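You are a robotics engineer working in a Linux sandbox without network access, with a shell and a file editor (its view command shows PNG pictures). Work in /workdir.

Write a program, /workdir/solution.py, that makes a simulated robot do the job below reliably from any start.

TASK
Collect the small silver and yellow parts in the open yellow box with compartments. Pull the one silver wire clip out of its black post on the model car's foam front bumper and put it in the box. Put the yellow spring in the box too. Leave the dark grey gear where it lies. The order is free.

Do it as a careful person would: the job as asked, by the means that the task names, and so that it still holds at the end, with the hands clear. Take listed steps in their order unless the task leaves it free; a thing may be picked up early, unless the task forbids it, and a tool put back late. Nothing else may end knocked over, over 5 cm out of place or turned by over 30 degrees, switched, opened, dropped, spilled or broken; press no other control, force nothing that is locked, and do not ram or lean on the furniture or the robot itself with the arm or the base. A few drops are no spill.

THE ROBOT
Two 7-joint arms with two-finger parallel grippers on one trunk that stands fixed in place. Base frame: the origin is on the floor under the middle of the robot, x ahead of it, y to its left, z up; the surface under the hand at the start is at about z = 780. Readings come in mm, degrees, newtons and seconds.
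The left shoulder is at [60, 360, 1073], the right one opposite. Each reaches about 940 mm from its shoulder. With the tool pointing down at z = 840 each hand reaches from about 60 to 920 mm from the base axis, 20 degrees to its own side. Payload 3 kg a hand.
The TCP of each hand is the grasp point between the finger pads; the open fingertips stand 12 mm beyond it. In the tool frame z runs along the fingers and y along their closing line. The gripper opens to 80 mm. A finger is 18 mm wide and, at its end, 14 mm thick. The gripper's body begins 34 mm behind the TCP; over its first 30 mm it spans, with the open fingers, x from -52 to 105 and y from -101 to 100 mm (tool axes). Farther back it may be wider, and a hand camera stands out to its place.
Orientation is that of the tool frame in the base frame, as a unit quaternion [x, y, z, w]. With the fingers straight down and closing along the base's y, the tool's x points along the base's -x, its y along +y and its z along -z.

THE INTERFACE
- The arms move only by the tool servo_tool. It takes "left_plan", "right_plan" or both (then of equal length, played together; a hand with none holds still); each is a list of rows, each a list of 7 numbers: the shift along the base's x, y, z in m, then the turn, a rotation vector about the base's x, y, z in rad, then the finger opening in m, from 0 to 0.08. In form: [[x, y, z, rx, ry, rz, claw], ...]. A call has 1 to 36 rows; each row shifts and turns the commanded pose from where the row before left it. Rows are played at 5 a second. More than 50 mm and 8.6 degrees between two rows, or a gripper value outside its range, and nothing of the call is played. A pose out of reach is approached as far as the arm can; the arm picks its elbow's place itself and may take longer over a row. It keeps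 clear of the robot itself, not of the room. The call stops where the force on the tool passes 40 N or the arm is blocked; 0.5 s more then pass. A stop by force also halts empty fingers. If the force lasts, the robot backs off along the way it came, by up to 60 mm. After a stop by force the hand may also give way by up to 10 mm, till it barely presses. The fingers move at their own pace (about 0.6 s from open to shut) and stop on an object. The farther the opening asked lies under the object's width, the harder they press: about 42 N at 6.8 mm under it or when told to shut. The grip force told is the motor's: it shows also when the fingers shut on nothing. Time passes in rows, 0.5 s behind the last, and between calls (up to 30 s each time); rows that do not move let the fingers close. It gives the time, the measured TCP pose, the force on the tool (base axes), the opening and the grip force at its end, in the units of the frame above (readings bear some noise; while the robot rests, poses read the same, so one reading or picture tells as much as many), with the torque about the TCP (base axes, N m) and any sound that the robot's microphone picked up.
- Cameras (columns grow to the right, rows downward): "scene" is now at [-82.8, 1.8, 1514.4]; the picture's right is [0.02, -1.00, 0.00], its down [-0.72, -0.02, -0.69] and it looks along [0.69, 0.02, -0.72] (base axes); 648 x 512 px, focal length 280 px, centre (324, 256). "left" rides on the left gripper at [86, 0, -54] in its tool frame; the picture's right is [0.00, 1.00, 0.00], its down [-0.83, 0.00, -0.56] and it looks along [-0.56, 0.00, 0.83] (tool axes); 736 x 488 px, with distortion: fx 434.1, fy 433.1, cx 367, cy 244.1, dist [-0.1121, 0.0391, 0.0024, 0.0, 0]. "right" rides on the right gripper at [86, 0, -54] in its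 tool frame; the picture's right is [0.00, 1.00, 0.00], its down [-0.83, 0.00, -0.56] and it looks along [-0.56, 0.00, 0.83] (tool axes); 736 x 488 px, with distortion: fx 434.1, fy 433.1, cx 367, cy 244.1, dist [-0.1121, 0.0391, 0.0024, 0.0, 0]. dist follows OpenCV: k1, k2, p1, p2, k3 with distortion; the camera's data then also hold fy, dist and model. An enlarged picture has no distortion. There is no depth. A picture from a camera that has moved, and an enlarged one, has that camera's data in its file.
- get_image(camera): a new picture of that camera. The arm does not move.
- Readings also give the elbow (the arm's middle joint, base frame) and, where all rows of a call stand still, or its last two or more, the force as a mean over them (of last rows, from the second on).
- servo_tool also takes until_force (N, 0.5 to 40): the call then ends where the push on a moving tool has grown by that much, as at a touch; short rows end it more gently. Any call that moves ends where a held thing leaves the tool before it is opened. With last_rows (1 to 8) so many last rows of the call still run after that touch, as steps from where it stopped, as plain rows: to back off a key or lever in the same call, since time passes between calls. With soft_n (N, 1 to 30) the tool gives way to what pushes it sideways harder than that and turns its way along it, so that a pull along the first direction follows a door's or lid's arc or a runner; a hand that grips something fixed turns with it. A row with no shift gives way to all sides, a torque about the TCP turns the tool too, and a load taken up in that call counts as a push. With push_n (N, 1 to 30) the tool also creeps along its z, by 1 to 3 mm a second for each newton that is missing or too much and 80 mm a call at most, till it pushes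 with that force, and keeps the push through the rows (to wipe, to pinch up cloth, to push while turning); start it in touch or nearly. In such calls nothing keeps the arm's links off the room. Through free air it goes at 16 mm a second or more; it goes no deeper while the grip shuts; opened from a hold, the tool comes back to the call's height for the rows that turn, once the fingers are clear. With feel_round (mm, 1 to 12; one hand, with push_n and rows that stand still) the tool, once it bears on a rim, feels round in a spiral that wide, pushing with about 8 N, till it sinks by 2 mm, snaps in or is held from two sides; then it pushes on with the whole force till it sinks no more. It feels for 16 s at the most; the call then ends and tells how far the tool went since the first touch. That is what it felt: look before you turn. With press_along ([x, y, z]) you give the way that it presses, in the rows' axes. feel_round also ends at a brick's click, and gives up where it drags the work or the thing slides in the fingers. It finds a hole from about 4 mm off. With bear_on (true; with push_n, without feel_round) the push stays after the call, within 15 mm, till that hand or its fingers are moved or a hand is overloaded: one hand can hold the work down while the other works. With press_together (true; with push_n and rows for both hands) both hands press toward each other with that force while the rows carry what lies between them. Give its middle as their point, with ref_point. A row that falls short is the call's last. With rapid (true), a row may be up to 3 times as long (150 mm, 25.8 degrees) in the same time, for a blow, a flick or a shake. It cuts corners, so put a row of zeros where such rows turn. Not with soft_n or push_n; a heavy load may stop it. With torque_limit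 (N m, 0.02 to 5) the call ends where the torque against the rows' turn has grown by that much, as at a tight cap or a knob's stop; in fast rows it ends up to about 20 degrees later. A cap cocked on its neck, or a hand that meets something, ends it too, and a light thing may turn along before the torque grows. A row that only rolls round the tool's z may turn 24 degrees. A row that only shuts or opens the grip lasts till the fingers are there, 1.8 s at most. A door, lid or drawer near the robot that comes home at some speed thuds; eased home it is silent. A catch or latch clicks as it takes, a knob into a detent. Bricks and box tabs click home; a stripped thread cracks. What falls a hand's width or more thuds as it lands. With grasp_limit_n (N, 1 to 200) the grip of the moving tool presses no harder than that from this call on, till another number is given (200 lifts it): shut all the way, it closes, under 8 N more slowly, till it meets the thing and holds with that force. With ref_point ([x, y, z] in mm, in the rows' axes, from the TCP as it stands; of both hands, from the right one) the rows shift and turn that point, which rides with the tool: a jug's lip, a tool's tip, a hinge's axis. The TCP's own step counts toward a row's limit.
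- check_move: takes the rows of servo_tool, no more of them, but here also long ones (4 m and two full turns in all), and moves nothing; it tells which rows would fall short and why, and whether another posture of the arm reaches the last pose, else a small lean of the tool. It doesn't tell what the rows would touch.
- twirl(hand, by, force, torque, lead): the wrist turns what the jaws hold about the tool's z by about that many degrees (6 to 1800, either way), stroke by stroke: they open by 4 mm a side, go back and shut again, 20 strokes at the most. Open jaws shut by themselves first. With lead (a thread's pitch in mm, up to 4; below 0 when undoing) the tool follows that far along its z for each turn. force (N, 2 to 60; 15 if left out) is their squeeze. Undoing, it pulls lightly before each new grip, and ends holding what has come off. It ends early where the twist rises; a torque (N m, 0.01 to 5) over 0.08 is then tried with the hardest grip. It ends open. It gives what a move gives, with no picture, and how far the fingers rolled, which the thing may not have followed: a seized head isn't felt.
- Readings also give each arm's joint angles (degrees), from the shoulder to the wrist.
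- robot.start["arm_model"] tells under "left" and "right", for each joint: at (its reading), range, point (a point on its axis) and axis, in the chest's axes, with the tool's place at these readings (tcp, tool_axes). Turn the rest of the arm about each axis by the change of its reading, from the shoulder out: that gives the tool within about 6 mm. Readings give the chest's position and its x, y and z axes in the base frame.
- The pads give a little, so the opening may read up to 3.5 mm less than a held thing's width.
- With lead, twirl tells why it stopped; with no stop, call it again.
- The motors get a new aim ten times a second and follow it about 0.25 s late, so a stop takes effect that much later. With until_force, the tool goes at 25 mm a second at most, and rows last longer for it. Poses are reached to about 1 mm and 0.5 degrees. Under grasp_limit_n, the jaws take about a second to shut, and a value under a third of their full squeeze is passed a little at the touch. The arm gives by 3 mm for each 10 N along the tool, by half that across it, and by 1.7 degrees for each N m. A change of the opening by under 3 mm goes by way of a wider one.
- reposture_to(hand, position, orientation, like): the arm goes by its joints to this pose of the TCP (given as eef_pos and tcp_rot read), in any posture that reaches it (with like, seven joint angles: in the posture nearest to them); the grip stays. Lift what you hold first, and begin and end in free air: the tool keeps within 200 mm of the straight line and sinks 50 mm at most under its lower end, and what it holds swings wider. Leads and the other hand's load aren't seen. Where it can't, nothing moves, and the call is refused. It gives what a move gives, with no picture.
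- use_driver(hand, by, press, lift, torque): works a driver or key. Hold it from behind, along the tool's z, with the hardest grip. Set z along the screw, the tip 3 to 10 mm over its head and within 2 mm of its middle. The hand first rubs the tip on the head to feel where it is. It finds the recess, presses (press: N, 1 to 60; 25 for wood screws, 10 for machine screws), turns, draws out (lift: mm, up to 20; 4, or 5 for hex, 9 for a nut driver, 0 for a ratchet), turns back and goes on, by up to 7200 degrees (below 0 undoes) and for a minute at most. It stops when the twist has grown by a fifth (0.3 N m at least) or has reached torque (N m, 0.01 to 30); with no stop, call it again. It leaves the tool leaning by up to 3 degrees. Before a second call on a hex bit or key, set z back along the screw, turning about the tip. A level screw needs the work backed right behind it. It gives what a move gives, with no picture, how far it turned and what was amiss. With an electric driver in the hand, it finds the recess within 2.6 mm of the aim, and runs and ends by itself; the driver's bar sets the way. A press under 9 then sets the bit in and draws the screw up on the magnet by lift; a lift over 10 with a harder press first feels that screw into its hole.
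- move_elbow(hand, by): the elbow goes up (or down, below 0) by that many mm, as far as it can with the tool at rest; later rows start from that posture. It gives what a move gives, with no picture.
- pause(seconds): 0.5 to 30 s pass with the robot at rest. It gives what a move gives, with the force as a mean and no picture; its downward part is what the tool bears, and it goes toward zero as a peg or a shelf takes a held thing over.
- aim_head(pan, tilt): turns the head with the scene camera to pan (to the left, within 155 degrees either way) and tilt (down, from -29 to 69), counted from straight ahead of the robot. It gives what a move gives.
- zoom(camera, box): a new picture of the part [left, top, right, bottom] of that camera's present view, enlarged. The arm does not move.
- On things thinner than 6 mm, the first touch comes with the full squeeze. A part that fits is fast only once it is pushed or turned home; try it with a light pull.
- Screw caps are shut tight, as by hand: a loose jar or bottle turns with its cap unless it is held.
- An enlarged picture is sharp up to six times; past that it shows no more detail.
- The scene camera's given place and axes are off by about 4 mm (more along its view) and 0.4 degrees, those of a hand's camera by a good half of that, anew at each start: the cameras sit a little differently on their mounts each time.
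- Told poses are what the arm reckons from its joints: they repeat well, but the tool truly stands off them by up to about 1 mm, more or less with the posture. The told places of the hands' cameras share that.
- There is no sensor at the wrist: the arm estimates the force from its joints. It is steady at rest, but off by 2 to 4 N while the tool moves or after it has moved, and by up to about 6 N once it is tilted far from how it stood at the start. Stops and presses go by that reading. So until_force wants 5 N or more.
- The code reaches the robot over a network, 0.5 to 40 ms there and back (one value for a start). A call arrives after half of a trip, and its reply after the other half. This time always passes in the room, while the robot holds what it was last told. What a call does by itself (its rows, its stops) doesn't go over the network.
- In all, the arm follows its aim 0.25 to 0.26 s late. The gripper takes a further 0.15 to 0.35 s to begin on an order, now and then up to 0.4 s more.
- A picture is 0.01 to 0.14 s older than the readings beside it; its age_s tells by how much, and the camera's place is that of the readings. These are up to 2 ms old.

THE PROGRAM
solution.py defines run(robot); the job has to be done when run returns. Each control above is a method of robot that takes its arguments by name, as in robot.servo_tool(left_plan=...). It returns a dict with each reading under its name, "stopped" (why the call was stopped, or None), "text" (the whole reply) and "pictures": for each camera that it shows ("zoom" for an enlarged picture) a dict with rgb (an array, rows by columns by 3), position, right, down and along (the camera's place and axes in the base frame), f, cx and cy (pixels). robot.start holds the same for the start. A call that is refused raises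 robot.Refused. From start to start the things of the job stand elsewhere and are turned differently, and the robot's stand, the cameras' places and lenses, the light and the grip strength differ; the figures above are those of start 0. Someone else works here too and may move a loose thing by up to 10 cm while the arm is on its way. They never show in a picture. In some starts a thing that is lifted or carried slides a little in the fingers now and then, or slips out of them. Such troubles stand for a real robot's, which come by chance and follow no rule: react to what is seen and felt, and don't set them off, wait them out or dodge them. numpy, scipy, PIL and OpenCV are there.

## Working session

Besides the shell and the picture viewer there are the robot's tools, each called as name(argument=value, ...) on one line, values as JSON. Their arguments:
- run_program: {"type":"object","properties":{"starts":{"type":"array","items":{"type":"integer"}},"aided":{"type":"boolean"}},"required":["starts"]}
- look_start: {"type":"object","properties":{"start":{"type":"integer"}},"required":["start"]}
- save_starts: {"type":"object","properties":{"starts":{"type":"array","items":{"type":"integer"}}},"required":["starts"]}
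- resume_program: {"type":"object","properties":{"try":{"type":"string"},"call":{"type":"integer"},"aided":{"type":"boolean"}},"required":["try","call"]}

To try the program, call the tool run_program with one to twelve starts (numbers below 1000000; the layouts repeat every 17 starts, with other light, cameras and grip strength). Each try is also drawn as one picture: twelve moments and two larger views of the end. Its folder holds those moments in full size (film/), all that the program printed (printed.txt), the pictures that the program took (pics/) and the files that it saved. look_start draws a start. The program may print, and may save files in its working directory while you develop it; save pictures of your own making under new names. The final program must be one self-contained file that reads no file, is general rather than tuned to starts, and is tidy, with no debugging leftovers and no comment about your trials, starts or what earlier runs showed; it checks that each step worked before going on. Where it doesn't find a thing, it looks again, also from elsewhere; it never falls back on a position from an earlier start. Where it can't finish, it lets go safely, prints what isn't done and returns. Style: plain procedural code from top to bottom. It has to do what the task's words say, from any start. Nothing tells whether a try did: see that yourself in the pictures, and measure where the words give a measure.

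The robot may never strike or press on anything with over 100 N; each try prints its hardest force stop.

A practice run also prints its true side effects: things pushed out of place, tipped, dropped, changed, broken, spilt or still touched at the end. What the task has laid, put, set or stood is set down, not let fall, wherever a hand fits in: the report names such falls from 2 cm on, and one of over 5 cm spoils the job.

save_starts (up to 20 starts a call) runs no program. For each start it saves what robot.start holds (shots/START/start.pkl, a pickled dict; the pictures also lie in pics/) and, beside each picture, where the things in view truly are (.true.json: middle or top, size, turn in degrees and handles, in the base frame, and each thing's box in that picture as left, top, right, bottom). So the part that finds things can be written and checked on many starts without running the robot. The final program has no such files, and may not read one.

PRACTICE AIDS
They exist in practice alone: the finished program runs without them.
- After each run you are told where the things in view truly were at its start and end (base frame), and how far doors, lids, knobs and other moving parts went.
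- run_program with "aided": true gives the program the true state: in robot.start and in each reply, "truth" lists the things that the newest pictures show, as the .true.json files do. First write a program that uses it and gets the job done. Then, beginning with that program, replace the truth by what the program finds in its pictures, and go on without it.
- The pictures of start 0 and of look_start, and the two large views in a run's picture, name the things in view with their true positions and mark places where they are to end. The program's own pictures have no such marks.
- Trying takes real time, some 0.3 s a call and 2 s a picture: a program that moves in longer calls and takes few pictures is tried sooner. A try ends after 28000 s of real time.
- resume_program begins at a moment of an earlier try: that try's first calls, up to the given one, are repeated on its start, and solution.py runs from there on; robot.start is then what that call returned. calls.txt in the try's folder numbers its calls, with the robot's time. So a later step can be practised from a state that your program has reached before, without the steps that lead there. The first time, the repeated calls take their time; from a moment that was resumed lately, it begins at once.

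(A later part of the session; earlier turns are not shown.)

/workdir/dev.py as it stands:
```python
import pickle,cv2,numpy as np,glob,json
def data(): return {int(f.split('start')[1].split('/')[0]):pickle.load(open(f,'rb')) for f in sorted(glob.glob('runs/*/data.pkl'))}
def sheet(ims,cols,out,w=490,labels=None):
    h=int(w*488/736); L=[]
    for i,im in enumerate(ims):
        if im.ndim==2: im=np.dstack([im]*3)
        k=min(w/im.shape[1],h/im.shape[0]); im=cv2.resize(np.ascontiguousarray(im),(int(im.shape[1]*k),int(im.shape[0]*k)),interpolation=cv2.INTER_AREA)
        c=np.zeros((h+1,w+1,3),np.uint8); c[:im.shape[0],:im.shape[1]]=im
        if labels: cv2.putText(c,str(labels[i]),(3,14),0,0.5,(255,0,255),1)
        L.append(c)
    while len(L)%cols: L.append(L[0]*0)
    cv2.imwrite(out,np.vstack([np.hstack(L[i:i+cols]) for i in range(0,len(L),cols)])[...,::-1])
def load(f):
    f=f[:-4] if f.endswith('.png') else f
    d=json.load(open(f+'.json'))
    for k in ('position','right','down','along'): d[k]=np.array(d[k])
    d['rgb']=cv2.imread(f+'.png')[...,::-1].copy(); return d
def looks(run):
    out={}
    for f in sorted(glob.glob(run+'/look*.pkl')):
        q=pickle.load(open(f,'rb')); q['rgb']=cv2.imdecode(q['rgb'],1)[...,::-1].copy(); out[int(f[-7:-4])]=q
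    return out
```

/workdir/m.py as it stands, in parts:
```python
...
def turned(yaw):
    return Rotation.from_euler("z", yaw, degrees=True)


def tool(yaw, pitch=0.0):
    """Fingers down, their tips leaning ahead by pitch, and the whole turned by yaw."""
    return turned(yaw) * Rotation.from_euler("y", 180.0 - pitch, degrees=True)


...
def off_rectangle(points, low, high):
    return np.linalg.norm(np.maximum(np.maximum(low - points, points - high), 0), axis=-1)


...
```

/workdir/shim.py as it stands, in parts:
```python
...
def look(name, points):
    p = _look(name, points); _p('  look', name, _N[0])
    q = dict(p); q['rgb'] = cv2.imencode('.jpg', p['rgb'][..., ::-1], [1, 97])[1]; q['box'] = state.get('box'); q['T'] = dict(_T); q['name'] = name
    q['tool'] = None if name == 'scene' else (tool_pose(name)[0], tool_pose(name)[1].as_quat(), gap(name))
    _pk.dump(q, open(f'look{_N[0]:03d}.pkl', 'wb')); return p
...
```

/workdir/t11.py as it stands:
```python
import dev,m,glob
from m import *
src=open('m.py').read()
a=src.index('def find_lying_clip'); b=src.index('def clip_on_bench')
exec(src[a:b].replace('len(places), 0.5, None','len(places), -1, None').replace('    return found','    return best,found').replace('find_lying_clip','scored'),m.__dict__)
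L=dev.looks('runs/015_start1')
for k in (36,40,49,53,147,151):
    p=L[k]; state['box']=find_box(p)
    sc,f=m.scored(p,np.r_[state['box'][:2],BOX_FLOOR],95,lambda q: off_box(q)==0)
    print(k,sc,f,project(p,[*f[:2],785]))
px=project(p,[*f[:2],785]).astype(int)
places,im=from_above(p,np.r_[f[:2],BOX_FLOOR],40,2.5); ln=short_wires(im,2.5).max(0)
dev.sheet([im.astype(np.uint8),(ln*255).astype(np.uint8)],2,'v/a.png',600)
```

View /workdir/v/a.png

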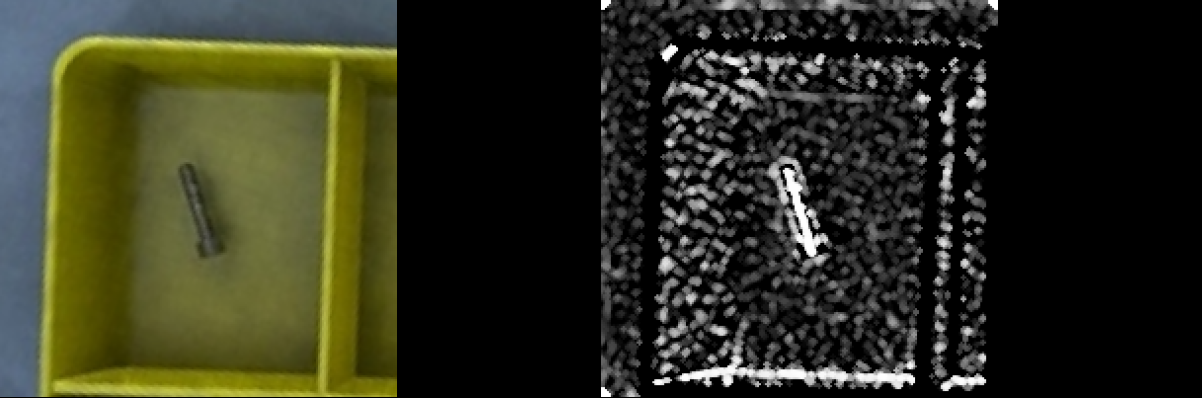

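```bash
cd /workdir; sed -i "s/cv2.imencode('.jpg', p\['rgb'\]\[..., ::-1\], \[1, 97\])/cv2.imencode('.png', p['rgb'][..., ::-1])/" shim.py; python3 - <<'E'
s=open('dev.py').read()
s=s.replace("""[...,::-1].copy(); out[int(f[-7:-4])]=q""","""[...,::-1].copy(); out[int(f[-7:-4])]=q
    pics=sorted(glob.glob(run+'/pics/*_zoom.png'))
    if len(pics)==len(out):
        for q,f in zip(out.values(),pics): q['rgb']=cv2.imread(f)[...,::-1].copy()""")
open('dev.py','w').write(s)
E
ls runs/015_start1/pics/*zoom.png | wc -l; ls runs/015_start1/look*.pkl | wc -l; python3 t11.py
```

```text
55
55
36 0.38210222 [423.57495395 202.20882736 264.        ] [345.97384068 167.26747688]
40 0.3841204 [443.36509304 139.53316409 192.        ] [254.92928884 255.13485095]
49 0.37676135 [438.17993449 141.79141008   6.        ] [264.02215336 225.3030502 ]
53 0.3746328 [531.91095998 139.10686938 282.        ] [296.20954569 371.38447089]
147 0.36124563 [440.8843574  139.71128734  30.        ] [262.37388426 230.64787328]
151 0.54153544 [530.76825552 144.38848414 186.        ] [303.70471499 367.76788486]
```

View /workdir/v/a.png

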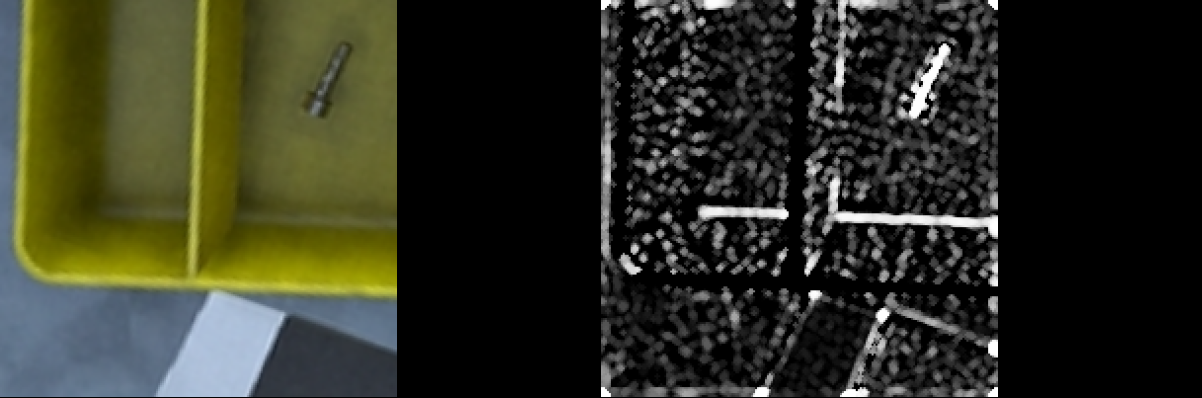

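```bash
cd /workdir; python3 - <<'E'
import pickle
s=pickle.load(open('shots/0/start.pkl','rb'))
for h in ('left','right'):
    am=s['arm_model'][h]
    print({k:(v if k!='joints' else None) for k,v in am.items()} if isinstance(am,dict) else '')
    for j in (am['joints'] if isinstance(am,dict) and 'joints' in am else am): print(j)
E
cat > t12.py <<'E'
from m import *
import time
HAND_BOXES = np.array([[[-20, 0, -108], [20, 101, -34]], [[-52, 0, -84], [-28, 17, -44]], [[20, 0, -98], [75, 8, -68]],
                       [[75, 0, -84], [104, 17, -49]], [[-46, 0, -200], [46, 100, -106]]])
FINGER_BOXES = np.array([[[-9, 0, -6], [9, 14, 12]], [[-11, 0, -20], [11, 22, -6]], [[-12, 0, -34], [12, 26, -20]]])
def clearance(points,position,yaw,pitch,opening):
    local=tool(yaw,pitch).inv().apply(points-position); local[:,1]=np.abs(local[:,1])
    boxes=np.vstack([HAND_BOXES,FINGER_BOXES+[[0,0,0],[0,opening/2,0]]])
    return min(off_rectangle(local,lo,hi).min() for lo,hi in boxes)
a=np.radians(np.arange(0,360,5))
wheel=np.array([[x,r*np.cos(t),r*np.sin(t)] for x,r in [(x,61) for x in range(-2,55,8)]+[(-5,r) for r in (10,25,40,52)] for t in a])
b=np.radians(np.arange(60,181,1.5))
bump=np.array([[146+146*np.cos(t),78+60*np.sin(t),z] for t in b for z in (-19,-9,1)]+[[x,y,-19] for x in range(20,200,10) for y in range(65,110,10)])
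post=np.array([[90+15*np.cos(t),83+15*np.sin(t),z] for t in a[::6] for z in range(0,80,10)])
body=np.array([[x,62,z] for x in range(60,200,10) for z in range(-30,120,10)]+[[60,y,z] for y in range(-100,62,10) for z in range(-30,120,10)])
car=np.vstack([wheel,bump,post,body]); print(len(car))
xs=np.arange(-70,130,8.); ys=np.arange(-20,210,8.)
res=np.zeros((len(xs),len(ys)),int)
for i,x in enumerate(xs):
  for j,y in enumerate(ys):
    for code,(pitch,aside,op) in enumerate([(0,0,20),(22,0,20),(-42,0,20),(22,30,76),(-42,30,76)]):
        R=tool(0,pitch); low=R.apply([9*np.sign(pitch),0,12])
        ok=False
        for yaw in range(-165,111,15):
            for s in ({0,} if aside==0 else (aside,-aside)):
                pos=np.array([x,y,-97.])+turned(yaw).apply(np.array([4*(-1 if pitch>0 else 1) if pitch else 0,s,0])-low)
                if clearance(car,pos,yaw,pitch,op)>5: ok=True;break
            if ok:break
        if ok: res[i,j]=code+1;break
print('     '+''.join(f'{int(y):4d}' for y in ys))
for x,r in zip(xs,res): print(f'{int(x):4d} '+''.join('   '+'#.pnPN'[c] for c in r))
E
time python3 t12.py
```

```text
{'at': [-5.64, -8.97, 3.89, 119.5, 0.63, 69.44, -2.03], 'range': [[-164.0, 164.0], [-99.0, 99.0], [-164.0, 164.0], [6.0, 174.0], [-164.0, 164.0], [-33.0, 179.0], [-209.0, 119.0]], 'point': [[60.0, 360.0, 0.0], [60.0, 360.0, 0.0], [11.0, 355.2, 312.1], [92.4, 357.6, 325.0], [480.7, 370.3, 267.4], [480.7, 370.3, 267.4], [568.7, 373.5, 160.5]], 'axis': [[0.0, 0.0, -1.0], [-0.0982, 0.9952, 0.0], [0.1552, 0.0153, -0.9878], [-0.0313, 0.9995, 0.0106], [-0.9358, -0.033, 0.351], [-0.0352, 0.9994, 0.0002], [-0.0003, -0.0002, 1.0]], 'slides': [False, False, False, False, False, False, False], 'tcp': [568.7, 373.5, 60.5], 'tool_axes': [[-1.0, 0.0003, -0.0003], [0.0003, 1.0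, 0.0002], [0.0003, 0.0002, -1.0]]}
at
range
point
axis
slides
tcp
tool_axes
{'at': [22.08, -3.18, 5.31, 108.48, 0.26, 74.65, 27.26], 'range': [[-164.0, 164.0], [-99.0, 99.0], [-164.0, 164.0], [6.0, 174.0], [-164.0, 164.0], [-33.0, 179.0], [-209.0, 119.0]], 'point': [[60.0, -360.0, 0.0], [60.0, -360.0, 0.0], [43.8, -366.6, 315.5], [116.9, -328.7, 320.1], [465.2, -148.4, 298.2], [465.2, -148.4, 298.2], [543.5, -108.1, 191.2]], 'axis': [[0.0, 0.0, 1.0], [-0.3759, 0.9267, 0.0], [-0.0513, -0.0208, 0.9985], [-0.4599, 0.888, -0.0051], [0.857, 0.4424, -0.2642], [-0.4588, 0.8885, -0.0007], [0.0008, -0.0004, -1.0]], 'slides': [False, False, False, False, False, False, False], 'tcp': [543.5, -108.1, 91.2], 'tool_axes': [[-1.0, -0.0009, -0.0008], [-0.0009, 1.0, -0.0004], [0.0008, -0.0004, -1.0]]}
at
range
point
axis
slides
tcp
tool_axes
1758
      -20 -12  -4   4  12  20  28  36  44  52  60  68  76  84  92 100 108 116 124 132 140 148 156 164 172 180 188 196 204
 -70    .   .   .   .   .   .   .   .   .   .   .   .   .   .   .   .   .   .   .   .   .   .   .   .   .   .   .   .   .
 -62    .   .   .   .   .   .   .   .   .   .   .   .   .   .   .   .   .   .   .   .   .   .   .   .   .   .   .   .   .
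 -54    p   p   p   p   p   p   p   p   p   p   p   p   p   p   .   .   .   .   .   .   .   .   .   .   .   .   .   .   .
 -46    p   p   p   p   p   p   p   p   p   p   p   p   p   p   p   p   .   .   .   .   .   .   .   .   .   .   .   .   .
 -38    P   P   P   P   P   P   P   P   P   P   P   p   p   p   p   p   p   p   p   .   .   .   .   .   .   .   .   .   .
 -30    N   N   #   #   #   #   #   #   P   P   N   P   n   p   n   n   p   p   p   p   p   .   .   .   .   .   .   .   .
 -22    #   #   #   #   #   #   #   #   #   N   N   N   N   P   P   P   n   n   p   p   p   p   .   .   .   .   .   .   .
 -14    #   #   #   #   #   #   #   #   #   #   #   #   #   N   P   P   P   n   n   p   p   p   .   .   .   .   .   .   .
  -6    #   #   #   #   #   #   #   #   #   #   #   #   #   #   N   P   N   P   n   n   p   p   p   .   .   .   .   .   .
   2    #   #   #   #   #   #   #   #   #   #   #   #   #   #   #   #   N   N   P   n   p   p   p   p   .   .   .   .   .
  10    #   #   #   #   #   #   #   #   #   #   #   #   #   #   #   #   N   N   P   n   n   p   p   p   .   .   .   .   .
  18    #   #   #   #   #   #   #   #   #   #   #   #   #   #   #   #   n   #   N   N   n   n   p   p   .   .   .   .   .
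  26    #   #   #   #   #   #   #   #   #   #   #   #   #   #   #   #   n   n   #   N   n   n   p   p   p   .   .   .   .
  34    #   #   #   #   #   #   #   #   #   #   #   #   #   #   #   #   #   n   n   N   N   n   n   p   p   .   .   .   .
  42    #   #   #   #   #   #   #   #   #   #   #   #   #   #   #   #   #   n   n   N   N   n   n   p   p   p   .   .   .
  50    #   #   #   #   #   #   #   #   #   #   #   #   #   #   #   #   #   N   n   n   N   n   n   p   p   p   .   .   .
  58    #   #   #   #   #   #   #   #   #   #   #   #   #   #   #   #   #   N   N   #   N   n   n   p   p   p   .   .   .
  66    #   #   #   #   #   #   #   #   #   #   #   #   #   #   #   #   #   N   N   N   n   N   n   n   p   p   .   .   .
  74    #   #   #   #   #   #   #   #   #   #   #   #   #   #   #   #   #   #   N   N   n   N   n   n   p   p   p   .   .
  82    #   #   #   #   #   #   #   #   #   #   #   #   #   #   #   #   #   #   N   N   n   N   n   n   p   p   p   .   .
  90    #   #   #   #   #   #   #   #   #   #   #   #   #   #   #   #   #   #   N   N   N   N   N   n   p   p   p   .   .
  98    N   #   #   #   #   #   #   #   #   #   #   #   #   #   #   #   #   #   #   N   N   N   N   n   n   p   p   .   .
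 106    n   N   N   #   #   #   #   #   #   #   #   #   #   #   #   #   #   #   #   N   n   N   N   n   n   p   p   .   .
 114    n   N   N   #   #   #   #   #   #   #   #   #   #   #   #   #   #   #   #   N   n   n   N   n   n   p   p   .   .
 122    n   n   n   n   n   #   #   #   #   #   #   #   #   #   #   #   #   #   #   n   n   n   N   n   n   p   p   .   .
real	0m14.710s
user	0m14.599s
sys	0m0.066s
```

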